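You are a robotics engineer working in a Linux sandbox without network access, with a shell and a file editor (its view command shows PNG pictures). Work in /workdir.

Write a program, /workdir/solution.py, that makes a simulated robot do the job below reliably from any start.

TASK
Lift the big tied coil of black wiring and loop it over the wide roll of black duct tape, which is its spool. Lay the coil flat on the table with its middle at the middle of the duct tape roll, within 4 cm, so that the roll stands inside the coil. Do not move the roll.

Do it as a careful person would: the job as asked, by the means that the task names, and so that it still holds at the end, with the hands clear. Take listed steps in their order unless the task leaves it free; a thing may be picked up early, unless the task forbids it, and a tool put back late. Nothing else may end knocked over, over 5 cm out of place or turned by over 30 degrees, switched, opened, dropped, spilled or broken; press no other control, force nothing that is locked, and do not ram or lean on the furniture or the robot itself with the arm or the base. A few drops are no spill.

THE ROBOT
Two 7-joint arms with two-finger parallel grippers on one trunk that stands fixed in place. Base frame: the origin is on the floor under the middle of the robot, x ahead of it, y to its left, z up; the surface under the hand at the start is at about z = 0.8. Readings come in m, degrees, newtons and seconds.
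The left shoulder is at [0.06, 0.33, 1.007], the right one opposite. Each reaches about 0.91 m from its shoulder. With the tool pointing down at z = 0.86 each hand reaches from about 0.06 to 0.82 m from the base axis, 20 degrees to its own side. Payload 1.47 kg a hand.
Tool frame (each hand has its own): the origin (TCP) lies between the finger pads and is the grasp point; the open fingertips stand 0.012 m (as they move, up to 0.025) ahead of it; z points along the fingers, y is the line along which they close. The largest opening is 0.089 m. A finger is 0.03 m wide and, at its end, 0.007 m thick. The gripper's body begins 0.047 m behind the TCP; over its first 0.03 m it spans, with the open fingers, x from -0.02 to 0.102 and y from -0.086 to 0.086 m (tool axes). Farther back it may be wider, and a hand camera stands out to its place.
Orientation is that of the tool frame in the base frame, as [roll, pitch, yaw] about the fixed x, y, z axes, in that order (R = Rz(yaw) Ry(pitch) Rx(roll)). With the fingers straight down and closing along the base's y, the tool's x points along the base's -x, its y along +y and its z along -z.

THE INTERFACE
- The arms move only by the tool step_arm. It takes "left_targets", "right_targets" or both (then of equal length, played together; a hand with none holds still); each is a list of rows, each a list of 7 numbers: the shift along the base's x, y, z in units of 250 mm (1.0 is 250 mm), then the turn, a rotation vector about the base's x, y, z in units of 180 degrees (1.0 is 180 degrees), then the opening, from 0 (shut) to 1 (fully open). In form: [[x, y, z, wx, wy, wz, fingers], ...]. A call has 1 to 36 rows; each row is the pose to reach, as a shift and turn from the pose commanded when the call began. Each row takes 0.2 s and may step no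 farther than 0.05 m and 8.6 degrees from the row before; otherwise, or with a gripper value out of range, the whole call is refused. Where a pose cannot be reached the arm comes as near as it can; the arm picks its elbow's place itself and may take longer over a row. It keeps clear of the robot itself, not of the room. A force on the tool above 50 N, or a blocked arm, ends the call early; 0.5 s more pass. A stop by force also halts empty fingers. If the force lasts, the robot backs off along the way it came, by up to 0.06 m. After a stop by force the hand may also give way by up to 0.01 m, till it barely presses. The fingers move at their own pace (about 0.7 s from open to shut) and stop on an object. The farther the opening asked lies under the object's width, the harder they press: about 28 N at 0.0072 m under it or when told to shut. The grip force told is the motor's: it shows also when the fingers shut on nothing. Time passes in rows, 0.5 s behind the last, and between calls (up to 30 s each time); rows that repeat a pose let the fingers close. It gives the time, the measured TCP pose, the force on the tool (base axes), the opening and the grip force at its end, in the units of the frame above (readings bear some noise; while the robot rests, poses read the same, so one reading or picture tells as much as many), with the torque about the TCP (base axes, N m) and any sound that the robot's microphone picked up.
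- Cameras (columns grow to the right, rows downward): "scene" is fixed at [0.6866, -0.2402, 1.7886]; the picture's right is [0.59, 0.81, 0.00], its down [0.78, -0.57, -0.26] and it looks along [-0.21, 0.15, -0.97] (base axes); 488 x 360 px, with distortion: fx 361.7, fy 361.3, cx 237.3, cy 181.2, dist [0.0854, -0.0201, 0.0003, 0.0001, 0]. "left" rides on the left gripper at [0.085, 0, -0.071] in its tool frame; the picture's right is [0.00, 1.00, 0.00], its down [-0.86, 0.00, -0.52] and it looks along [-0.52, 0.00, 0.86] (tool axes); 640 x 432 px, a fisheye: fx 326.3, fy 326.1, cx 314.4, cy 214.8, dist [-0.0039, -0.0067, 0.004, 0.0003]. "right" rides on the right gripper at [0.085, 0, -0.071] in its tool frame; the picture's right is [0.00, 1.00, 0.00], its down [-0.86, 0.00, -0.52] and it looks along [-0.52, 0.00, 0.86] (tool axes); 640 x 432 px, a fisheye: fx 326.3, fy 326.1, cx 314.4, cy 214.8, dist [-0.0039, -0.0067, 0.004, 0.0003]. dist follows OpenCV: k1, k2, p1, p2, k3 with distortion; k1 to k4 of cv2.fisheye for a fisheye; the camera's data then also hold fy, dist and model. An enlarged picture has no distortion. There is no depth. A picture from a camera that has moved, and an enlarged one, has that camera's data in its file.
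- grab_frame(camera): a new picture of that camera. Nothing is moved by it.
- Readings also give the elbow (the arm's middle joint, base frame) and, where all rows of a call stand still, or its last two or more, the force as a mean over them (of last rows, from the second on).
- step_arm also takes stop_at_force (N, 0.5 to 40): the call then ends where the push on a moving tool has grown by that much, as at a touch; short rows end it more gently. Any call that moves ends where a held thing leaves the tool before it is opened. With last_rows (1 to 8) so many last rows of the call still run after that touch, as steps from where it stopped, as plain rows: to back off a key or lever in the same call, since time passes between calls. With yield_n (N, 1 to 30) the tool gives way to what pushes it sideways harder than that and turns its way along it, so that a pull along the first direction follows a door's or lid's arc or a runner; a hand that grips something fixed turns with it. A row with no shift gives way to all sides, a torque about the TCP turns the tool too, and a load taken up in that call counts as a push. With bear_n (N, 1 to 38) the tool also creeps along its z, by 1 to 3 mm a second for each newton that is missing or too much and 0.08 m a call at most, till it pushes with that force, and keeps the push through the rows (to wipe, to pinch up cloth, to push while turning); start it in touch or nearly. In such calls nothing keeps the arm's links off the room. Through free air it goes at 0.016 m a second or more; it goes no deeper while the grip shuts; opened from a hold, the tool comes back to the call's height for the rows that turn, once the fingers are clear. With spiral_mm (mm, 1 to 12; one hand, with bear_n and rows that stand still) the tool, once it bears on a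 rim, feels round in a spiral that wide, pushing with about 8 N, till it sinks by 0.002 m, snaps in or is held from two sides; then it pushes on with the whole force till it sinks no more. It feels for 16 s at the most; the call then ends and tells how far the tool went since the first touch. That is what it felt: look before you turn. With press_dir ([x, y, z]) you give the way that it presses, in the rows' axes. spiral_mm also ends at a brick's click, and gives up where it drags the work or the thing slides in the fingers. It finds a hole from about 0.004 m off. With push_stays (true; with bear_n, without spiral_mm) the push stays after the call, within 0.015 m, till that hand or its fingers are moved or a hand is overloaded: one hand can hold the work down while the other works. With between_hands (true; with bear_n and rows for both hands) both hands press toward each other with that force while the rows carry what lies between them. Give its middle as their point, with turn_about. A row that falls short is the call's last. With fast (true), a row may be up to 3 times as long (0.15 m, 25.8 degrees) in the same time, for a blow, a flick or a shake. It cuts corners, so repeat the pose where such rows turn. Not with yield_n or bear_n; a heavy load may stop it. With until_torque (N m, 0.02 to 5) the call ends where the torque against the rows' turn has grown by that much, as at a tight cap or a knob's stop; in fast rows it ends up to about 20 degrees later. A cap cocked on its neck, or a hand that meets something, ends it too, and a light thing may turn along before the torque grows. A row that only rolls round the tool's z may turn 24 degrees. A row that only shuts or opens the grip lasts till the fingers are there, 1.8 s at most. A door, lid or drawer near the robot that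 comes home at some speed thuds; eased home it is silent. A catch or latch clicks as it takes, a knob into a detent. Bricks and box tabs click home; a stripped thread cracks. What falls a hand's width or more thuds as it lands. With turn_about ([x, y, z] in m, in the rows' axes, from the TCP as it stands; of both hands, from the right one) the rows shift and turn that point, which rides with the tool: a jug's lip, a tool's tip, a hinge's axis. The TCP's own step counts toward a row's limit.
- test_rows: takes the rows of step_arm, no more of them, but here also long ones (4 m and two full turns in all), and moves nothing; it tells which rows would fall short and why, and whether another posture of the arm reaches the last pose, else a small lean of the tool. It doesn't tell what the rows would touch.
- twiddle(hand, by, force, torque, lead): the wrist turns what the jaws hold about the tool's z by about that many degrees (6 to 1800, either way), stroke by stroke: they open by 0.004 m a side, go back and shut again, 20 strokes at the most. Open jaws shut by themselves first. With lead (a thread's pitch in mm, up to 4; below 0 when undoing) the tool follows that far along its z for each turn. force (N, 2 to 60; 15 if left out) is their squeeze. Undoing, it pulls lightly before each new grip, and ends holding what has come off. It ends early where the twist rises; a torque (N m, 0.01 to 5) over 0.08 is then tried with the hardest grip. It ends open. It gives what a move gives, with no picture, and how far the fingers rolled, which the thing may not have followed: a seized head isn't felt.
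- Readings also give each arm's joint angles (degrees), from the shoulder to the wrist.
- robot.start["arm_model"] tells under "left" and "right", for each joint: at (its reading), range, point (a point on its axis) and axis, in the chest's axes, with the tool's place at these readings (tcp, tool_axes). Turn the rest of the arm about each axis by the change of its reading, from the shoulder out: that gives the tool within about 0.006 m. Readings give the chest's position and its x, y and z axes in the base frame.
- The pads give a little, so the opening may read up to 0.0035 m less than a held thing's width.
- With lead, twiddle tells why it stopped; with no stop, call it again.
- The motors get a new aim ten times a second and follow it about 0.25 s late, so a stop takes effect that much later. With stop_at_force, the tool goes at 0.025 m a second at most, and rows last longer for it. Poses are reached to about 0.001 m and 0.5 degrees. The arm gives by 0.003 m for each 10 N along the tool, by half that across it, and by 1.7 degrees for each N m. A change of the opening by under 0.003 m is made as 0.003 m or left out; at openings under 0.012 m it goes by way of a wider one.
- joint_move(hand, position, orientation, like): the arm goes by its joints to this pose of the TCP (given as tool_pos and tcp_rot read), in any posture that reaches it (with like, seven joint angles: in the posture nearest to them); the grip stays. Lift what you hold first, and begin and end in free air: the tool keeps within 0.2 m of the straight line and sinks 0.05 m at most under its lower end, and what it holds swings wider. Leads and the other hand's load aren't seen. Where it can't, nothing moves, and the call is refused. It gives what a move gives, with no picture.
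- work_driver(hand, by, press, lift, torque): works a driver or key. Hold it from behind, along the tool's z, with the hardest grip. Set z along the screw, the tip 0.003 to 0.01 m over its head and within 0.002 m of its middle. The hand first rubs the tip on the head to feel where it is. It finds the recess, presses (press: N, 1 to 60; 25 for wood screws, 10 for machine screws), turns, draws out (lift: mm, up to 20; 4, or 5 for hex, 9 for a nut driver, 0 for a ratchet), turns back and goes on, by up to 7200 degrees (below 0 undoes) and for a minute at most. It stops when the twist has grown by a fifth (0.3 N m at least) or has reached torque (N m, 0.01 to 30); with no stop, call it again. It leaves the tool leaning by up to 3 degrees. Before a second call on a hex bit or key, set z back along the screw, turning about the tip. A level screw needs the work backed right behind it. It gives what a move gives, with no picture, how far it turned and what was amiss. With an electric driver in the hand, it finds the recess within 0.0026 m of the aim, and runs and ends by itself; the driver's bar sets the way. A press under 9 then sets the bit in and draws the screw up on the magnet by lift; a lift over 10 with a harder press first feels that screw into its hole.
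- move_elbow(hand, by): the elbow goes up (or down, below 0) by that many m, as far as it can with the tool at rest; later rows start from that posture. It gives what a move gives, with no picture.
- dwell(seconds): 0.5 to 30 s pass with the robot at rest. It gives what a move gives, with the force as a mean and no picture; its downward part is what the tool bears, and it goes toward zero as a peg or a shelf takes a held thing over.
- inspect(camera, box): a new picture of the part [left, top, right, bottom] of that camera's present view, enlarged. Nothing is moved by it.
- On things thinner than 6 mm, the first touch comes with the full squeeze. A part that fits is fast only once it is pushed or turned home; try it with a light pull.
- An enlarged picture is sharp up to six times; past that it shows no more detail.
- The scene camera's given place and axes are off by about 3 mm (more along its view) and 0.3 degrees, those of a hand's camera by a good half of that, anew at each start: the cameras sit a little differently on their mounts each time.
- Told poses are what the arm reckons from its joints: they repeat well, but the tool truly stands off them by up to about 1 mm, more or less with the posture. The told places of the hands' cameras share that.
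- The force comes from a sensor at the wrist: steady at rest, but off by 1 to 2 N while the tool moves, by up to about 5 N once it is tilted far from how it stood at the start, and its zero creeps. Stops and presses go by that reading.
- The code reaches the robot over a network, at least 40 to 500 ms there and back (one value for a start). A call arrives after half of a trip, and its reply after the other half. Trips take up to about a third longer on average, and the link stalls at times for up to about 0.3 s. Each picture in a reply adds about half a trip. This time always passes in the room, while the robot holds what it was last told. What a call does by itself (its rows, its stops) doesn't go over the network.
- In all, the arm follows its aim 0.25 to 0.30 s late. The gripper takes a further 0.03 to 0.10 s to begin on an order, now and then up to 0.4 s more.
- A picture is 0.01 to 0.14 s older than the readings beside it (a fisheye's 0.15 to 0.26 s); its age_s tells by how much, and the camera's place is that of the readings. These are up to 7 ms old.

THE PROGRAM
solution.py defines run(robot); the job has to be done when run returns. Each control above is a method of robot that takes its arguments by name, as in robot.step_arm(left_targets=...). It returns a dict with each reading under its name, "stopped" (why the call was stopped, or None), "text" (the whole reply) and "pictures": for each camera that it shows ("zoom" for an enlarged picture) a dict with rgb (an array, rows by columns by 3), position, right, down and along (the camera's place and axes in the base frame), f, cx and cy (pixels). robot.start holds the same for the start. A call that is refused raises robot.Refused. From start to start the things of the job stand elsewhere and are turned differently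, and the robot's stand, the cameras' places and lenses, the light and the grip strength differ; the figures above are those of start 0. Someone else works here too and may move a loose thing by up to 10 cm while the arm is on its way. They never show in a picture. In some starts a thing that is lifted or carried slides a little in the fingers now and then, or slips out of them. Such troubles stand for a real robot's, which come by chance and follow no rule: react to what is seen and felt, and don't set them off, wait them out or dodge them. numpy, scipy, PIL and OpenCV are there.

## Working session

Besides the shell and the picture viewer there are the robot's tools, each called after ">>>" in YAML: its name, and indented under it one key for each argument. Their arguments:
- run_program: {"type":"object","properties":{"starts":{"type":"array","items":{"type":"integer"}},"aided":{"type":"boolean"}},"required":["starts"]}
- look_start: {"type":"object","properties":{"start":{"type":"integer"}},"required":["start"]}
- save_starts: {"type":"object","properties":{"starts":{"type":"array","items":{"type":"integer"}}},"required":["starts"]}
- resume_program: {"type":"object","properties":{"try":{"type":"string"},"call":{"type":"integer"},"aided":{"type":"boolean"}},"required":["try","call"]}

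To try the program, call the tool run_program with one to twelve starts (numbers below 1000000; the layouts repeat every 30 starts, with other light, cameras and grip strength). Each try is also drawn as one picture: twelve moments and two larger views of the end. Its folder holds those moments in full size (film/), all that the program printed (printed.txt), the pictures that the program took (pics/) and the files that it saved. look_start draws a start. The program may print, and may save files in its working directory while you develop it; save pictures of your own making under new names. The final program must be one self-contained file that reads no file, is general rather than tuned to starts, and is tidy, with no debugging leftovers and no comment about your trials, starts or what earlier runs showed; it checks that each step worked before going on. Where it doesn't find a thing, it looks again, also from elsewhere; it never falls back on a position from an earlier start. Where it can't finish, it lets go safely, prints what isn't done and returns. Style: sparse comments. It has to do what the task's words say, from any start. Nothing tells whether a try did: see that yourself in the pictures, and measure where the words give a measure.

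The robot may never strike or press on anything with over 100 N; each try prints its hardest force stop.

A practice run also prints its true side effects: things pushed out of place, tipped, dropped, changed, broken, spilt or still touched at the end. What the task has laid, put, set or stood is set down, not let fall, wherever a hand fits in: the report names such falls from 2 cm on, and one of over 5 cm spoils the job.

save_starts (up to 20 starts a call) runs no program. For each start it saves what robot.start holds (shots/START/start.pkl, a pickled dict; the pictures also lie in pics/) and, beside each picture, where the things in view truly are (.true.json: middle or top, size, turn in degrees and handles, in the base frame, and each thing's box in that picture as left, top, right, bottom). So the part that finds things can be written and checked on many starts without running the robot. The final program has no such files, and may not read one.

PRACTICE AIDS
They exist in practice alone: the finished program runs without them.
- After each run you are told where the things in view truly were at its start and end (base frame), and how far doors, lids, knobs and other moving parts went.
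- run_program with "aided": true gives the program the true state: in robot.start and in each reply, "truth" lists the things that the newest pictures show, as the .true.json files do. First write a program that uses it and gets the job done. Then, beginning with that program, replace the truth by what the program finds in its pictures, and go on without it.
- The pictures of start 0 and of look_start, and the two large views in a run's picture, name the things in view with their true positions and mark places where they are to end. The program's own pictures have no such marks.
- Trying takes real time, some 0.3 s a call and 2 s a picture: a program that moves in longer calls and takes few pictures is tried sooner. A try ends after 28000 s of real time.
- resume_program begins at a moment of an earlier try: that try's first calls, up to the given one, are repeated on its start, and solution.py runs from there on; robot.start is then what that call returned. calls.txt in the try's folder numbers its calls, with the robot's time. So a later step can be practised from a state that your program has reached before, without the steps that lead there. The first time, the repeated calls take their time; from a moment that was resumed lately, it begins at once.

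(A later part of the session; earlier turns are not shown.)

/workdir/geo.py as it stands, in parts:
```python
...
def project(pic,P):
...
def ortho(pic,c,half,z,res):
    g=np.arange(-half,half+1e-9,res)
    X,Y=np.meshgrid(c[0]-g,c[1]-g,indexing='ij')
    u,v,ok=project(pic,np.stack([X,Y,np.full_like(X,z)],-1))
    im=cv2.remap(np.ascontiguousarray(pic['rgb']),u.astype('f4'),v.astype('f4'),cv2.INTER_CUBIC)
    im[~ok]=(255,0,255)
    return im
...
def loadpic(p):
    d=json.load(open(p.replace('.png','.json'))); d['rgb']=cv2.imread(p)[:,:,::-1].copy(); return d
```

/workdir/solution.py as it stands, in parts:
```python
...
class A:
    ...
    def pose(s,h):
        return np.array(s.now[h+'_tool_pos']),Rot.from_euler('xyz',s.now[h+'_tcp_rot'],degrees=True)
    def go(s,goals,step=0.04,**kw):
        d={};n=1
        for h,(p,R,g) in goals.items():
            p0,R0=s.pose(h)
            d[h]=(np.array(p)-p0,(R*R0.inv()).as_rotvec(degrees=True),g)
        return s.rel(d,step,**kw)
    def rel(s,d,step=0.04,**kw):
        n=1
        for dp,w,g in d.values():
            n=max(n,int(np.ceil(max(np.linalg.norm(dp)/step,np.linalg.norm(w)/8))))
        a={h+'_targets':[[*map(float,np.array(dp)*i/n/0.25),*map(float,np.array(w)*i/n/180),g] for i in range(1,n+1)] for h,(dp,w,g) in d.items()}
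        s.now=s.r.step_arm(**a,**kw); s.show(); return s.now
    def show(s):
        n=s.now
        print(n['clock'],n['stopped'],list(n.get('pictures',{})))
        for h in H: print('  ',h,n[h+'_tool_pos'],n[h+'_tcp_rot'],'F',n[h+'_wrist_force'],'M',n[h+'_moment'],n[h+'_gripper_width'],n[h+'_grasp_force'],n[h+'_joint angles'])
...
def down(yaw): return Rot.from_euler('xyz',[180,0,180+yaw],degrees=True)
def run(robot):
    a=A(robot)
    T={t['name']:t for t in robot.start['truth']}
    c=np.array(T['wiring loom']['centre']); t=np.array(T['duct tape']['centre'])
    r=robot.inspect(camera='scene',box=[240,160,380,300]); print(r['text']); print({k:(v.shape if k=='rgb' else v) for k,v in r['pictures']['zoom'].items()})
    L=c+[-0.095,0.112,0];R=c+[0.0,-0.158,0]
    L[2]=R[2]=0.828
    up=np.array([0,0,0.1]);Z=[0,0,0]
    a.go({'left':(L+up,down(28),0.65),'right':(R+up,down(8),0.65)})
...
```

```bash
cd /workdir; head -c 7000 runs/004_start0/printed.txt; ls runs/004_start0/pics; cat runs/004_start0/calls.txt | cut -c1-100
```

```text
2.59 times; it has an f, cx and cy of its own
{'position': array([ 0.6866, -0.2402,  1.7886]), 'right': array([0.5928, 0.8053, 0.    ]), 'down': array([ 0.7786, -0.5731, -0.2554]), 'along': array([-0.2057,  0.1514, -0.9668]), 'f': 935.1, 'cx': 58.4, 'cy': 54.8, 'age_s': 0.062, 'rgb': (360, 488, 3)}
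2.7 None []
   left [0.6051, 0.1168, 0.9291] [179.9, -0.2, -152.0] F [0.1, 0.0, 0.6] M [-0.01, 0.0, -0.01] 0.058 0.2 [37.4, 25.4, -19.8, 91.1, 9.2, 65.4, -136.5]
   right [0.7007, -0.1527, 0.9301] [179.9, 0.1, -172.3] F [0.1, -0.3, 1.1] M [0.04, -0.02, 0.0] 0.058 0.0 [20.5, 43.0, -8.7, 61.6, 6.2, 75.7, -175.2]
clock: 2.7
left_tool_pos: [0.6051, 0.1168, 0.9291]
left_tcp_rot: [179.9, -0.2, -152.0]
left_wrist_force: [0.1, 0.0, 0.6]
left_moment: [-0.01, 0.0, -0.01]
left_gripper_width: 0.058
left_grasp_force: 0.2
left_joint angles: [37.4, 25.4, -19.8, 91.1, 9.2, 65.4, -136.5]
left_elbow: [0.206, 0.241, 1.2511]
right_tool_pos: [0.7007, -0.1527, 0.9301]
right_tcp_rot: [179.9, 0.1, -172.3]
right_wrist_force: [0.1, -0.3, 1.1]
right_moment: [0.04, -0.02, 0.0]
right_gripper_width: 0.058
right_grasp_force: 0.0
right_joint angles: [20.5, 43.0, -8.7, 61.6, 6.2, 75.7, -175.2]
right_elbow: [0.285, -0.2541, 1.186]
left joints allow a turn about the tool's z of: [40.0, -340.0]
right joints allow a turn about the tool's z of: [360.0, 0.0]
chest position: [-0.0003, 0.0001, 1.007]
chest axes: [[1.0, -0.0001, 0.0001], [0.0001, 1.0, 0.0], [-0.0001, 0.0, 1.0]]
{'name': 'wiring loom', 'centre': [0.7, 0.005, 0.818], 'size': [0.347, 0.329, 0.038], 'yaw': -90.0, 'tilt': 0, 'foot_top_z': [0.799, 0.838]}
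6.0 None []
   left [0.6051, 0.117, 0.8264] [180.0, -0.1, -152.1] F [-0.1, 0.1, 0.5] M [-0.01, -0.01, 0.0] 0.058 0.1 [35.5, 32.1, -16.6, 98.3, 11.3, 51.3, -137.9]
   right [0.6987, -0.1535, 0.8261] [-179.7, 0.0, -171.7] F [0.4, 0.1, -0.1] M [-0.03, 0.05, 0.01] 0.058 0.1 [20.1, 47.0, -7.0, 71.9, 5.5, 61.5, -175.6]
7.3 stopped in row 1 (left hand): the force on the tool changed by as much as was asked; the commanded pose now lies on the row's line, as far along as the tool got []
   left [0.6046, 0.1171, 0.8222] [180.0, 0.0, -152.1] F [-0.2, 0.0, 1.5] M [-0.03, -0.04, 0.0] 0.058 0.5 [36.9, 32.7, -18.3, 98.5, 12.6, 50.8, -138.8]
   right [0.6991, -0.1532, 0.8214] [-179.8, 0.0, -171.7] F [-0.2, -0.3, 0.2] M [0.02, -0.03, -0.01] 0.058 0.1 [20.0, 47.4, -6.8, 72.0, 5.4, 61.0, -175.5]
8.5 None []
   left [0.6051, 0.1168, 0.8302] [180.0, 0.0, -152.1] F [0.2, -0.1, 0.4] M [0.03, 0.03, -0.01] 0.058 0.0 [36.9, 32.0, -18.3, 98.2, 12.3, 51.8, -138.5]
   right [0.699, -0.1531, 0.8294] [-179.7, 0.0, -171.7] F [-0.1, -0.1, -0.1] M [-0.01, -0.02, 0.01] 0.058 0.1 [20.0, 46.7, -6.7, 71.7, 5.3, 61.9, -175.4]
9.9 None []
   left [0.6052, 0.1188, 0.8304] [-179.8, 0.2, -150.6] F [0.5, 2.7, 0.5] M [0.05, 0.05, 0.71] 0.0255 28.0 [37.1, 31.7, -18.7, 98.7, 12.4, 51.3, -137.4]
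   right [0.6984, -0.1506, 0.8305] [179.8, 0.1, -171.8] F [-1.1, 2.0, 1.0] M [0.21, 0.07, -0.21] 0.0348 28.0 [19.9, 46.6, -6.5, 71.9, 5.6, 61.7, -175.4]
11.2 None []
   left [0.6053, 0.1188, 0.8304] [-179.7, 0.2, -150.6] F [0.5, 2.7, 0.5] M [0.05, 0.02, 0.71] 0.0255 27.6 [37.1, 31.7, -18.7, 98.7, 12.4, 51.2, -137.4]
   right [0.6984, -0.1508, 0.8306] [179.5, 0.0, -171.9] F [-1.6, 2.4, 1.6] M [0.16, 0.08, -0.24] 0.0343 28.3 [19.7, 46.6, -6.4, 71.7, 5.8, 61.9, -175.5]
{'name': 'wiring loom', 'centre': [0.701, 0.003, 0.818], 'size': [0.347, 0.329, 0.038], 'yaw': -90.0, 'tilt': 0, 'foot_top_z': [0.799, 0.838]}
14.1 stopped in row 3 (right hand): the held thing left the tool; the commanded pose is now the measured one []
   left [0.6049, 0.1181, 0.8601] [180.0, 0.3, -151.3] F [1.1, 1.1, -4.3] M [0.19, 0.01, 0.37] 0.0247 27.9 [37.2, 29.2, -18.8, 97.3, 10.7, 55.1, -136.8]
   right [0.6994, -0.1534, 0.8588] [-179.8, -0.2, -171.7] F [-0.3, -0.3, -0.6] M [0.03, -0.04, 0.0] 0.0 22.1 [19.6, 45.2, -6.4, 69.4, 4.8, 65.9, -175.2]
15.3 None []
   left [0.6048, 0.1176, 0.8604] [179.9, 0.4, -151.3] F [0.5, -0.1, -4.0] M [0.05, 0.02, 0.0] 0.0247 27.7 [37.2, 29.2, -18.8, 97.2, 10.5, 55.3, -136.7]
   right [0.6995, -0.1534, 0.8588] [-179.8, -0.2, -171.7] F [0.1, -0.3, -0.1] M [0.02, 0.01, 0.01] 0.0 23.1 [19.6, 45.2, -6.4, 69.4, 4.8, 65.8, -175.2]
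{'name': 'wiring loom', 'centre': [0.697, -0.001, 0.832], 'size': [0.347, 0.329, 0.038], 'yaw': -92.0, 'tilt': 6, 'foot_top_z': [0.788, 0.877]}
18.4 None []
   left [0.6053, 0.1182, 0.9106] [-179.5, 0.5, -150.9] F [0.4, 0.9, -3.1] M [-0.25, -0.2, 0.25] 0.0231 27.6 [36.9, 25.4, -18.9, 94.2, 9.0, 61.3, -135.5]
   right [0.6991, -0.1534, 0.9085] [-179.8, -0.2, -171.7] F [0.2, -0.2, 0.0] M [0.01, 0.02, 0.0] 0.0 22.2 [19.1, 43.1, -5.9, 64.7, 4.0, 72.6, -174.7]
21.1 None []
   left [0.605, 0.1181, 0.9106] [-179.6, 0.4, -150.9] F [0.3, 1.3, -2.4] M [-0.26, -0.21, 0.26] 0.0231 28.1 [36.9, 25.4, -18.9, 94.2, 9.0, 61.3, -135.4]
   right [0.6992, -0.1534, 0.9085] [-179.8, -0.2, -171.7] F [0.1, -0.2, -0.1] M [0.01, 0.0, -0.01] 0.0 22.4 [19.1, 43.1, -5.9, 64.7, 4.0, 72.6, -174.7]
{'name': 'wiring loom', 'centre': [0.693, 0.0, 0.856], 'size': [0.347, 0.329, 0.038], 'yaw': -94.0, 'tilt': 16, 'foot_top_z': [0.771, 0.94]}
25.9 None []
   left [0.358, 0.022, 0.911] [-179.4, 0.1, -150.4] F [2.2, 0.7, -1.8] M [-0.26, 0.04, 0.6] 0.0231 27.8 [52.9, -4.3, -6.9, 131.6, -0.6, 52.0, -104.0]
   right [0.4522, -0.2499, 0.9088] [-179.8, -0.1, -171.8] F [0.2, -0.2, -0.2] M [0.02, 0.03, 0.0] 0.0 22.8 [17.9, -8.9, -6.2, 136.7, -1.4, 52.3, -175.5]
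{'name': 'wiring loom', 'centre': [0.448, -0.095, 0.856], 'size': [0.347, 0.329, 0.038], 'yaw': -93.0, 'tilt': 16, 'foot_top_z': [0.771, 0.941]}
{'name': 'duct tape', 'centre': [0.304, -0.109, 0.824], 'size': [0.115, 0.115, 0.048], 'yaw': -161.0, 'tilt': 0, 'foot_top_z': [0.8, 0.848]}
30.8 stopped in row 8 (right hand): the force on the tool passed its limit at 63 N (the readings are from after the stop); the commanded pose is now the measured one []
   left [0.358, 0.0232, 0.8739] [-179.5, -0.6, -151.5] F [-2.8, 4.7, 6.8] M [0.05, 0.17, -0.05] 0.0195 27.7 [51.8, -0.6, -6.3, 134.3, 0.9, 46.1, -106.5]
   right [0.4533, -0.2499, 0.8657] [-179.4, -0.8, -171.6] F [-1.6, -2.5, 5.5] M [-0.06, 0.12, 0.07] 0.0 22.3 [99.2, -37.9, -82.6, 136.0, -45.1, 60.2, -142.6]
{'name': 'wiring loom', 'centre': [0.446, -0.1, 0.84], 'size': [0.347, 0.329, 0.038], 'yaw': -94.0, 'tilt': 11, 'foot_top_z': [0.783, 0.896]}
{'name': 'duct tape', 'centre': [0.305, -0.112, 0.824], 'size': [0.115, 0.115, 0.048], 'yaw': -163.0, 'tilt': 0, 'foot_top_z': [0.8, 0.848]}
34.1 None []
   left [0.3584, 0.0234, 0.8738] [-179.5, -0.9, -151.6] F [0.1, 0.3, 0.1] M [-0.05, 0.02, 0.0] 0.0533 0.1 [51.7, -0.6, -6.3, 134.2, 1.3, 46.2, -107.0]
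   right [0.4537, -0.2498, 0.8652] [-179.3, -0.8, -171.6] F [0.1, -0.2, -0.1] M [0.02, 0.01, 0.0] 0.0528 0.1 [99.3, -37.8, -82.7, 135.9, -45.2, 60.1, -142.6]
35.9 None []
   left [0.359, 0.0225, 1.0692] [-179.2, -0.7, -151.1] F [0.4, -0.2, -0.2] M [0.03, 0.05, -0.01] 0.0533 0.1 [50.5, -10.3, -4.7, 111.3, 0.0, 78.4, -105.2]
   right [0.45000_left.json
000_left.png
000_right.json
000_right.png
000_scene.json
000_scene.png
001_zoom.json
001_zoom.png
003_scene.json
003_scene.png
004_left.json
004_left.png
005_right.json
005_right.png
012_scene.json
012_scene.png
013_left.json
013_left.png
014_right.json
014_right.png
017_scene.json
017_scene.png
018_left.json
018_left.png
019_right.json
019_right.png
023_scene.json
023_scene.png
024_left.json
024_left.png
025_right.json
025_right.png
027_scene.json
027_scene.png
028_left.json
028_left.png
029_right.json
029_right.png
031_scene.json
031_scene.png
032_left.json
032_left.png
033_right.json
033_right.png
036_scene.json
036_scene.png
037_left.json
037_left.png
038_right.json
038_right.png
1 0.2 s inspect
2 2.7 s step_arm
3 2.9 s grab_frame
4 3.3 s grab_frame
5 3.7 s grab_frame
6 6.0 s step_arm
7 7.3 s step_arm
8 8.5 s step_arm
9 9.9 s step_arm
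10 11.2 s dwell
11 11.4 s grab_frame
12 11.8 s grab_frame
13 12.2 s grab_frame
14 14.1 s step_arm
15 15.3 s dwell
16 15.6 s grab_frame
17 16.0 s grab_frame
18 16.4 s grab_frame
19 18.4 s step_arm
20 21.1 s dwell
21 21.4 s grab_frame
22 21.8 s grab_frame
23 22.2 s grab_frame
24 25.9 s step_arm
25 26.2 s grab_frame
26 26.6 s grab_frame
27 27.0 s grab_frame
28 30.8 s step_arm
29 31.1 s grab_frame
30 31.4 s grab_frame
31 31.8 s grab_frame
32 34.1 s step_arm
33 35.9 s step_arm
34 36.1 s grab_frame
35 36.5 s grab_frame
36 37.0 s grab_frame
```

View /workdir/runs/004_start0/film.png

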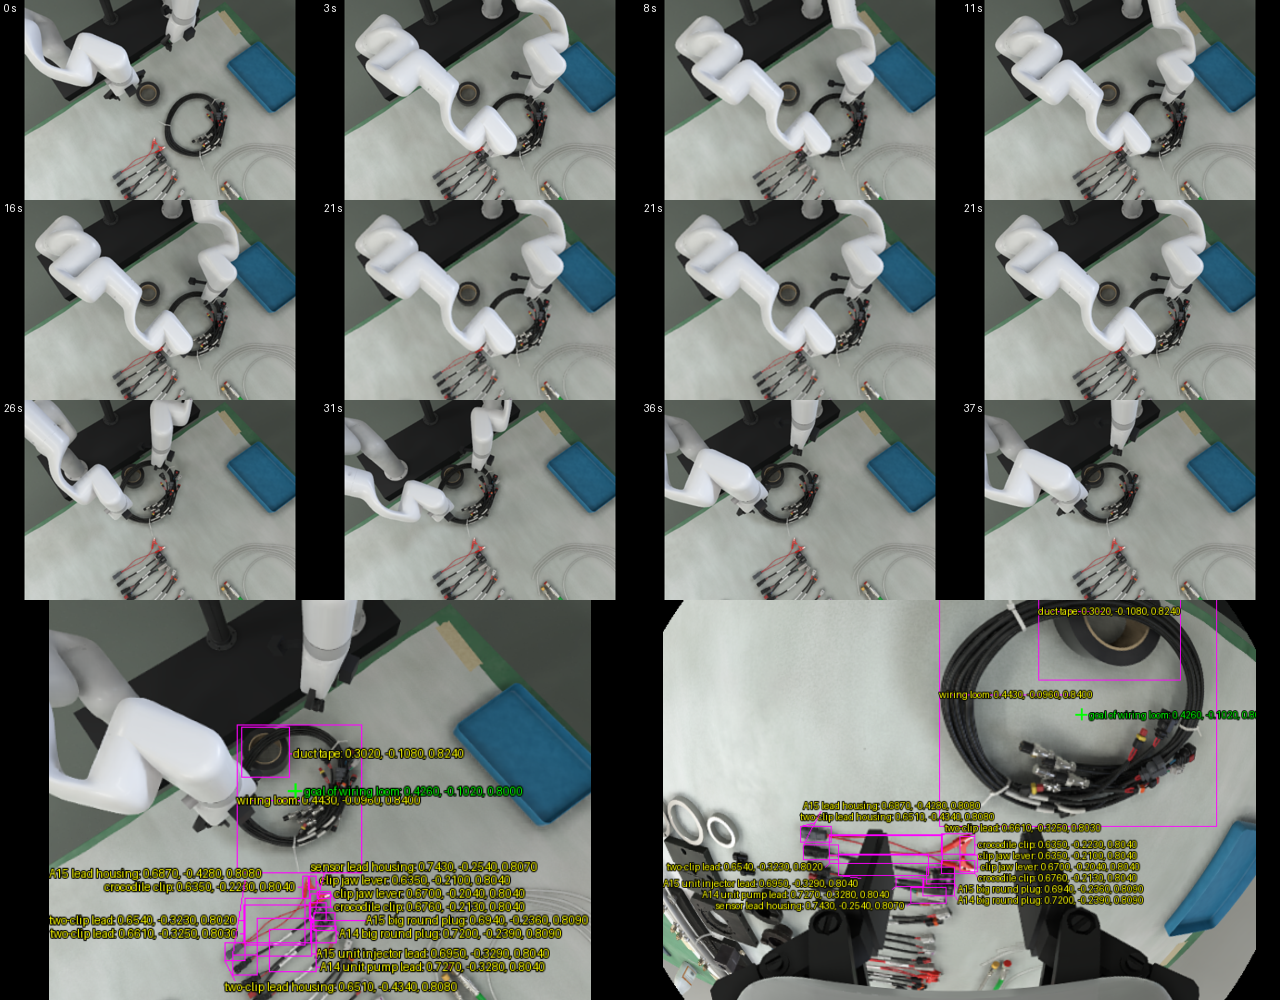

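```bash
cd /workdir; cat > mont.py <<'E'
import sys
from PIL import Image
out,n,*fs=sys.argv[1:];n=int(n)
ims=[Image.open(f) for f in fs];w=max(i.width for i in ims);h=max(i.height for i in ims)
m=Image.new('RGB',(w*n,h*((len(ims)+n-1)//n)))
for k,i in enumerate(ims): m.paste(i,(w*(k%n),h*(k//n)))
m.save(out)
E
cd runs/004_start0/pics; python3 /workdir/mont.py /workdir/pics/a.png 3 004_left.png 013_left.png 024_left.png 005_right.png 014_right.png 001_zoom.png
```

```text
(no output)
```

View /workdir/pics/a.png

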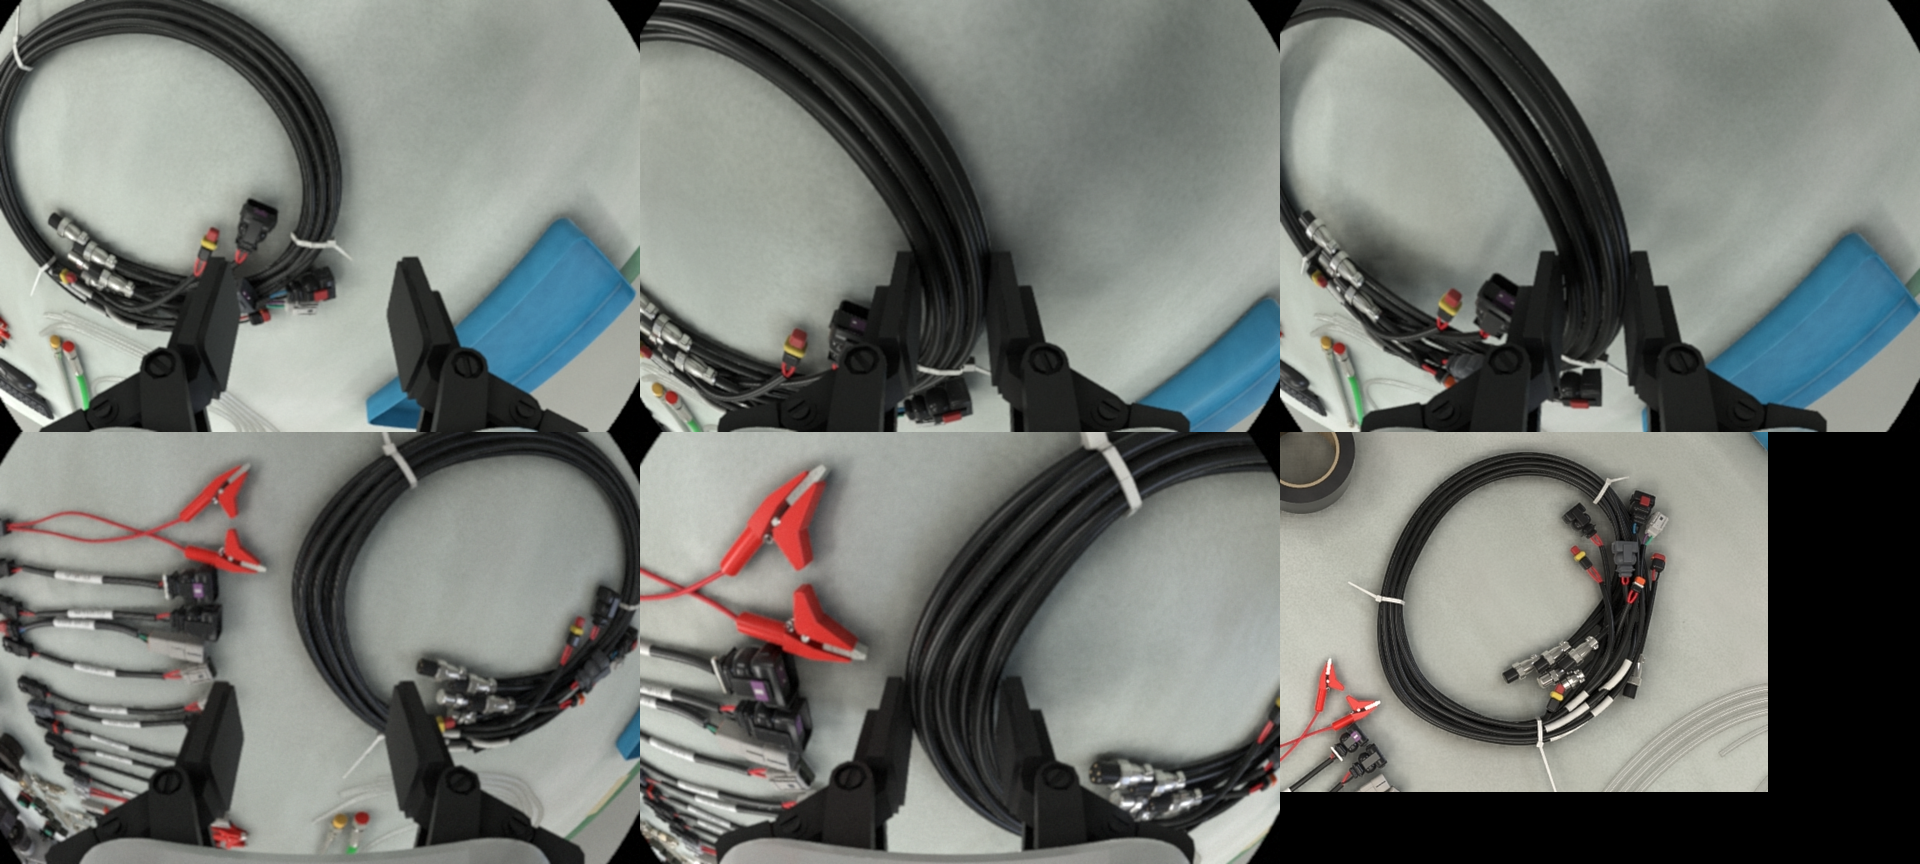

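```bash
cd /workdir; python3 - <<'E'
from geo import *
from scipy import ndimage as ni
ims=[]
c=[0.7,0.005]
for f in ['001_zoom','004_left','005_right']:
    p=loadpic(f'runs/004_start0/pics/{f}.png')
    im=ortho(p,c,0.19,0.815,0.0006)
    n=im.shape[0];m=n//2
    for a in range(0,360,15):
        x,y=-0.024+0.165*np.cos(np.radians(a)),-0.018+0.165*np.sin(np.radians(a))
        cv2.putText(im,str(a),(int(m-y/0.0006)-10,int(m-x/0.0006)+4),0,0.4,(255,0,0),1)
    cv2.line(im,(m,0),(m,n),(255,0,0),1);cv2.line(im,(0,m),(n,m),(255,0,0),1)
    ims.append((255*(im/255.)**0.6).astype('u1'))
cv2.imwrite('pics/o.png',np.hstack(ims)[:,:,::-1])
p=loadpic('runs/004_start0/pics/001_zoom.png')
A=np.radians(np.arange(0,360,5));r=np.arange(0.03,0.18,0.0005)
P=np.stack([0.676+np.cos(A)[:,None]*r,-0.013+np.sin(A)[:,None]*r,np.full((len(A),len(r)),0.815)],-1)
u,v,ok=project(p,P);g=cv2.remap(p['rgb'].max(2),u.astype('f4'),v.astype('f4'),1)
out=[]
for a,row in zip(A,g):
    k=np.nonzero(row<75)[0]
    out.append((round(np.degrees(a)),round(r[k[0]],4),round(r[k[-1]],4)))
print([(a,float(b),float(c)) for a,b,c in out])
E
```

```text
[(0, 0.0825, 0.143), (5, 0.082, 0.143), (10, 0.084, 0.149), (15, 0.078, 0.161), (20, 0.0795, 0.1495), (25, 0.081, 0.148), (30, 0.083, 0.1485), (35, 0.086, 0.148), (40, 0.0895, 0.148), (45, 0.0935, 0.1495), (50, 0.098, 0.152), (55, 0.098, 0.155), (60, 0.1, 0.1605), (65, 0.1005, 0.169), (70, 0.101, 0.1535), (75, 0.084, 0.1575), (80, 0.117, 0.1715), (85, 0.1315, 0.1785), (90, 0.102, 0.1795), (95, 0.101, 0.161), (100, 0.1025, 0.1485), (105, 0.1015, 0.163), (110, 0.1385, 0.163), (115, 0.1375, 0.1625), (120, 0.136, 0.161), (125, 0.1335, 0.1595), (130, 0.1305, 0.1575), (135, 0.128, 0.1795), (140, 0.125, 0.1795), (145, 0.1225, 0.1795), (150, 0.12, 0.1795), (155, 0.1175, 0.144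), (160, 0.115, 0.141), (165, 0.1125, 0.1385), (170, 0.11, 0.136), (175, 0.1075, 0.134), (180, 0.1055, 0.132), (185, 0.104, 0.13), (190, 0.102, 0.129), (195, 0.101, 0.1275), (200, 0.1005, 0.127), (205, 0.1, 0.1265), (210, 0.1005, 0.1265), (215, 0.1015, 0.127), (220, 0.103, 0.1275), (225, 0.105, 0.129), (230, 0.107, 0.1305), (235, 0.109, 0.132), (240, 0.1125, 0.1355), (245, 0.113, 0.139), (250, 0.1145, 0.1425), (255, 0.116, 0.146), (260, 0.1175, 0.1495), (265, 0.12, 0.153), (270, 0.122, 0.1555), (275, 0.124, 0.1575), (280, 0.1255, 0.158), (285, 0.126, 0.1575), (290, 0.126, 0.157), (295, 0.1265, 0.1555), (300, 0.127, 0.1545), (305, 0.128, 0.1535), (310, 0.129, 0.153), (315, 0.13, 0.153), (320, 0.081, 0.153), (325, 0.078, 0.1535), (330, 0.1305, 0.154), (335, 0.147, 0.154), (340, 0.08, 0.1505), (345, 0.0755, 0.15), (350, 0.0725, 0.149), (355, 0.085, 0.1495)]
```

View /workdir/pics/o.png

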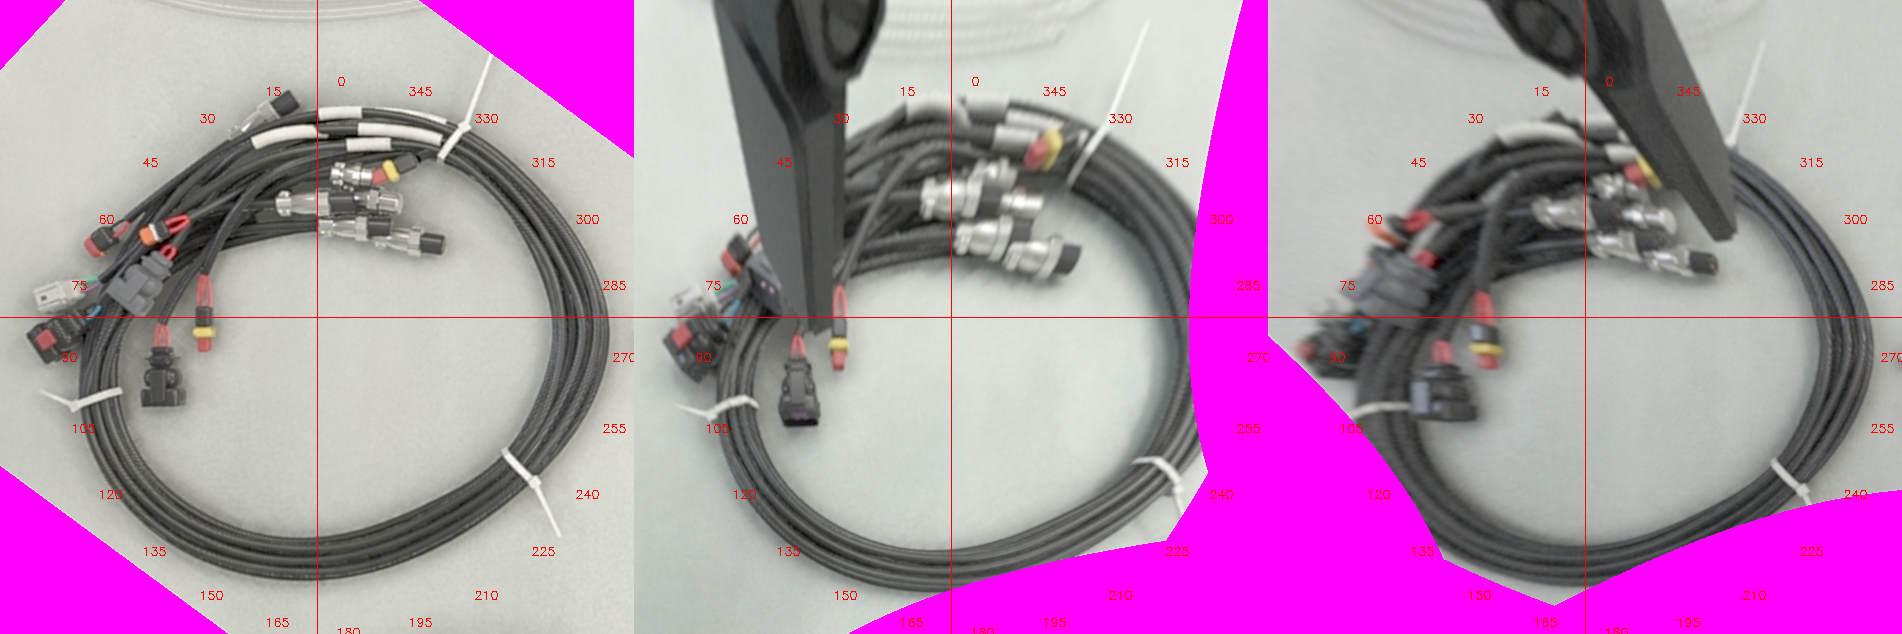

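```bash
cd /workdir; python3 - <<'E'
s=open('solution.py').read()
open('base_probe.py','w').write(s[:s.index('def run(')])
E
cat base_probe.py - > solution.py <<'E'
TA=[20,30,40,50,110,120,130,155,165,180,195,210,225,240,255,270,285,300,315,330]
TR=[.1145,.116,.119,.125,.1507,.1485,.144,.1307,.1255,.119,.114,.1135,.117,.124,.131,.139,.1418,.141,.1415,.142]
def truth(robot):
    for c in ('scene','left','right'):
        for t in robot.grab_frame(camera=c)['truth']:
            if t['name']=='wiring loom':
                print('TRUTH',t); return t
def gp(t,a,flip,tilt,z=0.8255):
    def P(a):
        r=np.interp(a,TA,TR); return np.array([-0.024+r*np.cos(np.radians(a)),-0.014+r*np.sin(np.radians(a)),0])
    Q=Rot.from_euler('z',t['yaw']+90,degrees=True)
    p=Q.apply(P(a))+t['centre']; d=Q.apply(P(a+7)-P(a-7))
    yaw=np.degrees(np.arctan(d[1]/d[0]))+180*flip
    R=down(yaw)*Rot.from_euler('y',tilt,degrees=True)
    p[2]=z-0.0245+0.012*abs(np.sin(np.radians(tilt)))
    return p-R.apply([0,0,0.0245]),R
def run(robot):
    a=A(robot);up=np.array([0,0,0.08]);Z=[0,0,0]
    p,R=a.pose('right')
    a.go({'right':(p,down(-100),0.6)})
    print(robot.test_rows(right_targets=[[1,0,0,0,0,0,1],[2,0,0,0,0,0,1],[0,0,0,0,0,0,1]]))
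    print(robot.test_rows(right_targets=[[0.1,0,0,0,0,0,1]]))
    for al,ar,tl in [(120,312,0),(120,312,25),(120,295,0),(120,280,0),(120,255,0),(135,235,0)]:
        print('=====',al,ar,tl)
        t=truth(robot)
        G={'left':gp(t,al,0,0),'right':gp(t,ar,1,tl)}
        a.go({h:(G[h][0]+up,G[h][1],0.6) for h in H})
        a.go({h:(G[h][0]+up/8,G[h][1],0.6) for h in H},step=0.02)
        a.go({h:(G[h][0],G[h][1],0.6) for h in H},stop_at_force=6)
        a.rel({h:(Z,Z,0) for h in H})
        a.rel({h:([0,0,0.06],Z,0) for h in H},step=0.01)
        a.now=robot.dwell(seconds=3);print('LIFTED');a.show()
        truth(robot)
        a.rel({h:([0,0,G[h][0][2]+0.001-a.pose(h)[0][2]],Z,0) for h in H},step=0.01)
        a.rel({h:(Z,Z,0.6) for h in H})
        a.rel({h:(up,Z,0.6) for h in H})
E
```

```text
(no output)
```

>>> run_program:
  starts: [5]
  aided: true

```text
start 5: the program ran to its end; ended at 124 s after 69 calls; force stops 0; side effects: none; picture: runs/005_start5/film.png
truly, at the start (base frame, m): wiring loom middle [0.65, -0.045, 0.818], turned -90.0 degrees; table edge strip top [0.32, -0.4, 0.8], turned -90.0 degrees; duct tape middle [0.384, -0.005, 0.824], turned -90.0 degrees; clip jaw lever middle [0.585, -0.26, 0.804], turned to -0.0 degrees (shut 0.0, open 26.0); crocodile clip middle [0.585, -0.273, 0.804], turned -90.0 degrees; clip jaw lever middle [0.619, -0.254, 0.804], turned to -0.0 degrees (shut 0.0, open 26.0); crocodile clip middle [0.626, -0.263, 0.804], turned -90.0 degrees; A15 big round plug middle [0.644, -0.286, 0.809], turned 5.0 degrees; A14 big round plug middle [0.67, -0.289, 0.809], turned -1.0 degrees; two-clip lead middle [0.604, -0.373, 0.802]; two-clip lead middle [0.611, -0.375, 0.803]
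truly, at the end (base frame, m): wiring loom middle [0.669, -0.03, 0.818], turned -83.0 degrees; table edge strip top [0.32, -0.4, 0.8], turned -90.0 degrees; clip jaw lever middle [0.585, -0.26, 0.804], turned to -0.0 degrees (shut 0.0, open 26.0); clip jaw lever middle [0.619, -0.254, 0.804], turned to -0.0 degrees (shut 0.0, open 26.0); crocodile clip middle [0.626, -0.263, 0.804], turned -90.0 degrees; crocodile clip middle [0.585, -0.273, 0.804], turned -90.0 degrees; A15 big round plug middle [0.644, -0.286, 0.809], turned 5.0 degrees; duct tape middle [0.384, -0.005, 0.824], turned -90.0 degrees; A14 big round plug middle [0.67, -0.289, 0.809], turned -1.0 degrees; sensor lead housing middle [0.693, -0.304, 0.807], turned -4.0 degrees; A12 grey plug middle [0.718, -0.293, 0.807], turned 20.0 degrees; A11 pale grey plug middle [0.747, -0.279, 0.807], turned 29.0 degrees; two-clip lead middle [0.604, -0.373, 0.802]; two-clip lead middle [0.611, -0.375, 0.803]; A10 orange-sealed plug middle [0.77, -0.285, 0.806], turned 21.0 degrees; A15 unit injector lead middle [0.645, -0.379, 0.804]
truly, parts that move: clip jaw lever turns from 0 (shut) to 26 (open) degrees: -0 at the start, -0 to -0 on the way, -0 at the end; clip jaw lever turns from 0 (shut) to 26 (open) degrees: -0 at the start, -0 to -0 on the way, -0 at the end
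e row's line, as far along as the tool got []
   left [0.5347, 0.0426, 0.832] [-179.9, 0.0, -118.4] F [0.1, 0.1, 0.0] M [0.0, 0.03, -0.01] 0.0536 0.1 [44.6, 26.0, -14.9, 106.6, 8.6, 48.4, -92.9]
   right [0.5829, -0.1532, 0.835] [180.0, -0.2, -41.9] F [-0.7, -0.4, 1.1] M [-0.06, 0.05, 0.0] 0.0536 0.1 [35.8, 25.6, -18.9, 107.3, 10.5, 48.7, 53.6]
112.7 None []
   left [0.5348, 0.0444, 0.8333] [-180.0, 0.1, -118.3] F [-0.9, 3.6, 2.4] M [0.03, 0.1, -0.02] 0.026 27.6 [44.6, 25.8, -15.0, 106.6, 8.5, 48.7, -92.9]
   right [0.5845, -0.1558, 0.8412] [-179.6, -0.2, -41.7] F [-1.9, -5.0, 10.5] M [-0.13, 0.07, 0.46] 0.0133 28.1 [35.5, 25.0, -19.0, 107.2, 10.5, 49.1, 52.9]
113.8 stopped in row 3 (right hand): the held thing left the tool; the commanded pose is now the measured one []
   left [0.535, 0.0428, 0.8557] [-179.8, 0.0, -118.4] F [-0.3, -0.6, 0.0] M [0.13, -0.03, -0.01] 0.0 22.4 [44.6, 23.7, -15.1, 105.7, 7.7, 51.4, -92.4]
   right [0.5829, -0.1531, 0.8568] [-179.6, 0.1, -42.3] F [-0.2, 0.0, 0.3] M [0.0, -0.01, 0.02] 0.0 22.3 [35.8, 23.5, -19.2, 106.5, 10.0, 51.3, 54.1]
LIFTED
117.7 None []
   left [0.5348, 0.0426, 0.8556] [-179.9, 0.0, -118.4] F [0.2, 0.0, 0.0] M [0.02, 0.04, -0.01] 0.0 22.9 [44.6, 23.7, -15.0, 105.7, 7.6, 51.5, -92.3]
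   right [0.5826, -0.1537, 0.8564] [-179.7, 0.1, -42.3] F [-0.1, -0.1, -0.1] M [0.0, -0.01, 0.0] 0.0 22.4 [35.8, 23.5, -19.2, 106.5, 10.0, 51.3, 54.1]
TRUTH {'name': 'wiring loom', 'centre': [0.669, -0.03, 0.818], 'size': [0.347, 0.329, 0.038], 'yaw': -83.0, 'tilt': 0, 'foot_top_z': [0.799, 0.838]}
119.7 None []
   left [0.5348, 0.042, 0.8408] [-179.7, 0.1, -118.3] F [-10.4, 5.5, 24.0] M [0.26, 0.26, 0.02] 0.0 21.9 [44.1, 25.3, -14.4, 106.2, 8.0, 49.3, -92.5]
   right [0.5834, -0.1538, 0.8413] [-179.5, 0.1, -42.2] F [-11.0, -3.7, 23.8] M [-0.08, 0.34, 0.0] 0.0 22.2 [35.2, 25.1, -18.6, 107.0, 10.8, 49.3, 53.4]
122.1 None []
   left [0.535, 0.0419, 0.8412] [-179.9, 0.1, -118.3] F [0.2, -0.1, 0.1] M [0.03, 0.04, 0.0] 0.0536 0.1 [44.0, 25.1, -14.3, 106.1, 7.8, 49.6, -92.3]
   right [0.5835, -0.1542, 0.8413] [-179.6, 0.1, -42.2] F [0.0, 0.1, 0.0] M [-0.03, 0.0, 0.0] 0.0533 0.1 [35.3, 24.9, -18.6, 107.2, 10.6, 49.4, 53.6]
123.3 None []
   left [0.5346, 0.0433, 0.9064] [-179.9, 0.1, -118.3] F [0.3, 0.1, -0.5] M [0.01, 0.07, 0.01] 0.0536 0.2 [43.9, 19.7, -14.4, 102.4, 5.5, 58.5, -90.9]
   right [0.5822, -0.1534, 0.9064] [-179.6, 0.1, -42.2] F [-0.6, -0.2, 0.0] M [0.04, -0.06, 0.0] 0.0533 0.1 [35.9, 19.4, -19.5, 103.5, 7.8, 58.1, 55.5]
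```

```bash
cd /workdir; f=$(ls -d runs/*|tail -1)/printed.txt; sed -n 4,5p $f; grep -A4 -E "LIFTED" $f | grep -v None| cut -c1-150; grep -E "=====|stopped in" $f
```

```text
{'stopped': None, 'text': 'right hand would fall short: row 2, 3 (row 2: the arm is stretched; short by 0.2 m and 0.0 degrees; another posture of the arm reaches the last pose)', 'right hand would fall short': 'row 2, 3 (row 2: the arm is stretched; short by 0.2 m and 0.0 degrees; another posture of the arm reaches the last pose)', 'truth': [{'name': 'wiring loom', 'centre': [0.65, -0.045, 0.818], 'size': [0.347, 0.329, 0.038], 'yaw': -90.0, 'tilt': 0, 'foot_top_z': [0.799, 0.838]}, {'name': 'table edge strip', 'top': [0.32, -0.4, 0.8], 'size': [1.2, 0.25], 'yaw': -90.0}, {'name': 'duct tape', 'centre': [0.384, -0.005, 0.824], 'size': [0.115, 0.115, 0.048], 'yaw': -90.0, 'tilt': 0, 'foot_top_z': [0.8, 0.848]}, {'name': 'clip jaw lever', 'centre': [0.585, -0.26, 0.804], 'handles': [[0.597, -0.258, 0.804]], 'moves': 'turns', 'axis': [0.0, 0.0, -1.0], 'pivot': [0.583, -0.266, 0.804], 'now': -0.0, 'shut_open': [0.0, 26.0]}, {'name': 'crocodile clip', 'centre': [0.585, -0.273, 0.804], 'size': [0.043, 0.039, 0.009], 'yaw': -90.0, 'tilt': 0, 'foot_top_z': [0.8, 0.809]}, {'name': 'clip jaw lever', 'centre': [0.619, -0.254, 0.804], 'handles': [[0.608, -0.259, 0.804]], 'moves': 'turns', 'axis': [0.0, 0.0, 1.0], 'pivot': [0.624, -0.258, 0.804], 'now': -0.0, 'shut_open': [0.0, 26.0]}, {'name': 'crocodile clip', 'centre': [0.626, -0.263, 0.804], 'size': [0.054, 0.015, 0.009], 'yaw': -90.0, 'tilt': 0, 'foot_top_z': [0.8, 0.809]}, {'name': 'A15 big round plug', 'centre': [0.644, -0.286, 0.809], 'size': [0.023, 0.019, 0.036], 'yaw': 5.0, 'tilt': 90, 'foot_top_z': [0.8, 0.818]}, {'name': 'A14 big round plug', 'centre':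 [0.67, -0.289, 0.809], 'size': [0.023, 0.019, 0.048], 'yaw': -1.0, 'tilt': 90, 'foot_top_z': [0.8, 0.819]}, {'name': 'two-clip lead', 'centre': [0.604, -0.373, 0.802], 'corners': [[0.623, -0.289, 0.804], [0.623, -0.289, 0.804], [0.6, -0.459, 0.805], [0.6, -0.459, 0.805]], 'top_z': 0.805}, {'name': 'two-clip lead', 'centre': [0.611, -0.375, 0.803], 'corners': [[0.603, -0.459, 0.805], [0.601, -0.292, 0.804], [0.601, -0.292, 0.804], [0.603, -0.459, 0.805]], 'top_z': 0.805}], 'pictures': {}}
{'stopped': None, 'text': 'every row is in reach', 'every row is in reach': '', 'truth': [{'name': 'wiring loom', 'centre': [0.65, -0.045, 0.818], 'size': [0.347, 0.329, 0.038], 'yaw': -90.0, 'tilt': 0, 'foot_top_z': [0.799, 0.838]}, {'name': 'table edge strip', 'top': [0.32, -0.4, 0.8], 'size': [1.2, 0.25], 'yaw': -90.0}, {'name': 'duct tape', 'centre': [0.384, -0.005, 0.824], 'size': [0.115, 0.115, 0.048], 'yaw': -90.0, 'tilt': 0, 'foot_top_z': [0.8, 0.848]}, {'name': 'clip jaw lever', 'centre': [0.585, -0.26, 0.804], 'handles': [[0.597, -0.258, 0.804]], 'moves': 'turns', 'axis': [0.0, 0.0, -1.0], 'pivot': [0.583, -0.266, 0.804], 'now': -0.0, 'shut_open': [0.0, 26.0]}, {'name': 'crocodile clip', 'centre': [0.585, -0.273, 0.804], 'size': [0.043, 0.039, 0.009], 'yaw': -90.0, 'tilt': 0, 'foot_top_z': [0.8, 0.809]}, {'name': 'clip jaw lever', 'centre': [0.619, -0.254, 0.804], 'handles': [[0.608, -0.259, 0.804]], 'moves': 'turns', 'axis': [0.0, 0.0, 1.0], 'pivot': [0.624, -0.258, 0.804], 'now': -0.0, 'shut_open': [0.0, 26.0]}, {'name': 'crocodile clip', 'centre': [0.626, -0.263, 0.804], 'size': [0.054, 0.015, 0.009], 'yaw': -90.0, 'tilt': 0, 'foot_top_z': [0.8, 0.809]}, {'name': 'A15 big round plug', 'centre': [0.644, -0.286, 0.809], 'size': [0.023, 0.019, 0.036], 'yaw': 5.0, 'tilt': 90, 'foot_top_z':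 [0.8, 0.818]}, {'name': 'A14 big round plug', 'centre': [0.67, -0.289, 0.809], 'size': [0.023, 0.019, 0.048], 'yaw': -1.0, 'tilt': 90, 'foot_top_z': [0.8, 0.819]}, {'name': 'two-clip lead', 'centre': [0.604, -0.373, 0.802], 'corners': [[0.623, -0.289, 0.804], [0.623, -0.289, 0.804], [0.6, -0.459, 0.805], [0.6, -0.459, 0.805]], 'top_z': 0.805}, {'name': 'two-clip lead', 'centre': [0.611, -0.375, 0.803], 'corners': [[0.603, -0.459, 0.805], [0.601, -0.292, 0.804], [0.601, -0.292, 0.804], [0.603, -0.459, 0.805]], 'top_z': 0.805}], 'pictures': {}}
LIFTED
   left [0.551, 0.0686, 0.8838] [-179.9, -0.4, -144.0] F [0.8, -3.5, -3.7] M [-0.05, 0.27, -0.63] 0.0257 27.9 [44.1, 22.1, -18.4, 103.4, 8.8, 55.9, -1
   right [0.7192, -0.1616, 0.8829] [-179.8, 0.3, 41.6] F [-0.8, 3.4, -4.0] M [-0.01, -0.26, 0.18] 0.0251 28.0 [21.5, 49.9, -13.3, 58.0, 10.6, 73.6, -3
TRUTH {'name': 'wiring loom', 'centre': [0.651, -0.045, 0.876], 'size': [0.347, 0.329, 0.038], 'yaw': -90.0, 'tilt': 0, 'foot_top_z': [0.856, 0.895]}
--
LIFTED
   left [0.5511, 0.0675, 0.8826] [179.9, -0.4, -144.4] F [-0.4, -2.9, -4.6] M [-0.05, 0.01, -0.67] 0.0264 27.6 [44.6, 22.5, -18.8, 103.1, 8.9, 56.1, -
   right [0.7125, -0.1681, 0.8849] [-179.6, -24.6, 41.3] F [0.8, 2.6, -3.2] M [0.22, 0.16, 0.06] 0.0257 27.7 [14.5, 30.7, -3.5, 96.3, 25.4, 34.1, -48.
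TRUTH {'name': 'wiring loom', 'centre': [0.651, -0.045, 0.874], 'size': [0.347, 0.329, 0.038], 'yaw': -89.0, 'tilt': 0, 'foot_top_z': [0.854, 0.895]}
--
LIFTED
   left [0.5495, 0.0684, 0.8849] [179.7, 0.3, -141.7] F [0.8, -0.8, -5.1] M [0.18, 0.16, -0.01] 0.0248 28.0 [43.9, 21.8, -17.7, 103.6, 7.3, 55.9, -118
   right [0.6883, -0.187, 0.8851] [-180.0, 0.1, 26.9] F [0.0, 0.0, 0.0] M [-0.01, 0.0, -0.01] 0.0 22.2 [22.4, 39.5, -14.0, 75.4, 9.7, 66.3, -19.2]
TRUTH {'name': 'wiring loom', 'centre': [0.655, -0.038, 0.846], 'size': [0.347, 0.329, 0.038], 'yaw': -87.0, 'tilt': 12, 'foot_top_z': [0.778, 0.914]}
--
LIFTED
   left [0.5499, 0.0701, 0.8823] [179.2, -0.5, -138.8] F [0.8, -0.7, -4.0] M [-0.01, 0.09, 0.0] 0.0251 27.8 [42.4, 22.3, -16.4, 102.9, 7.5, 56.7, -115
   right [0.6667, -0.1908, 0.8808] [179.7, 0.2, 10.4] F [0.0, -0.1, 0.0] M [0.0, 0.0, 0.0] 0.0 16.9 [24.4, 35.2, -15.3, 83.4, 9.4, 62.9, -2.9]
TRUTH {'name': 'wiring loom', 'centre': [0.66, -0.031, 0.845], 'size': [0.347, 0.329, 0.038], 'yaw': -84.0, 'tilt': 11, 'foot_top_z': [0.779, 0.91]}
--
LIFTED
   left [0.5488, 0.0704, 0.8855] [179.5, -0.1, -135.5] F [0.3, 0.0, 0.0] M [0.01, 0.04, 0.0] 0.0 22.3 [41.7, 21.5, -15.4, 103.5, 6.6, 56.4, -112.0]
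   right [0.6188, -0.1771, 0.8861] [179.0, 0.6, -20.1] F [0.1, 0.9, -4.5] M [-0.1, 0.15, -0.04] 0.0335 27.7 [31.0, 27.1, -18.6, 95.6, 9.0, 59.9, 29.7]
TRUTH {'name': 'wiring loom', 'centre': [0.663, -0.029, 0.852], 'size': [0.347, 0.329, 0.038], 'yaw': -85.0, 'tilt': 13, 'foot_top_z': [0.784, 0.921]}
--
LIFTED
   left [0.5348, 0.0426, 0.8556] [-179.9, 0.0, -118.4] F [0.2, 0.0, 0.0] M [0.02, 0.04, -0.01] 0.0 22.9 [44.6, 23.7, -15.0, 105.7, 7.6, 51.5, -92.3]
   right [0.5826, -0.1537, 0.8564] [-179.7, 0.1, -42.3] F [-0.1, -0.1, -0.1] M [0.0, -0.01, 0.0] 0.0 22.4 [35.8, 23.5, -19.2, 106.5, 10.0, 51.3, 54.1]
TRUTH {'name': 'wiring loom', 'centre': [0.669, -0.03, 0.818], 'size': [0.347, 0.329, 0.038], 'yaw': -83.0, 'tilt': 0, 'foot_top_z': [0.799, 0.838]}
===== 120 312 0
===== 120 312 25
===== 120 295 0
56.3 stopped in row 6 (right hand): the held thing left the tool; the commanded pose is now the measured one []
===== 120 280 0
75.3 stopped in row 6 (right hand): the held thing left the tool; the commanded pose is now the measured one []
===== 120 255 0
96.4 stopped in row 6 (left hand): the held thing left the tool; the commanded pose is now the measured one []
===== 135 235 0
111.2 stopped in row 1 (right hand): the force on the tool changed by as much as was asked; the commanded pose now lies on the row's line, as far along as the tool got []
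113.8 stopped in row 3 (right hand): the held thing left the tool; the commanded pose is now the measured one []
```

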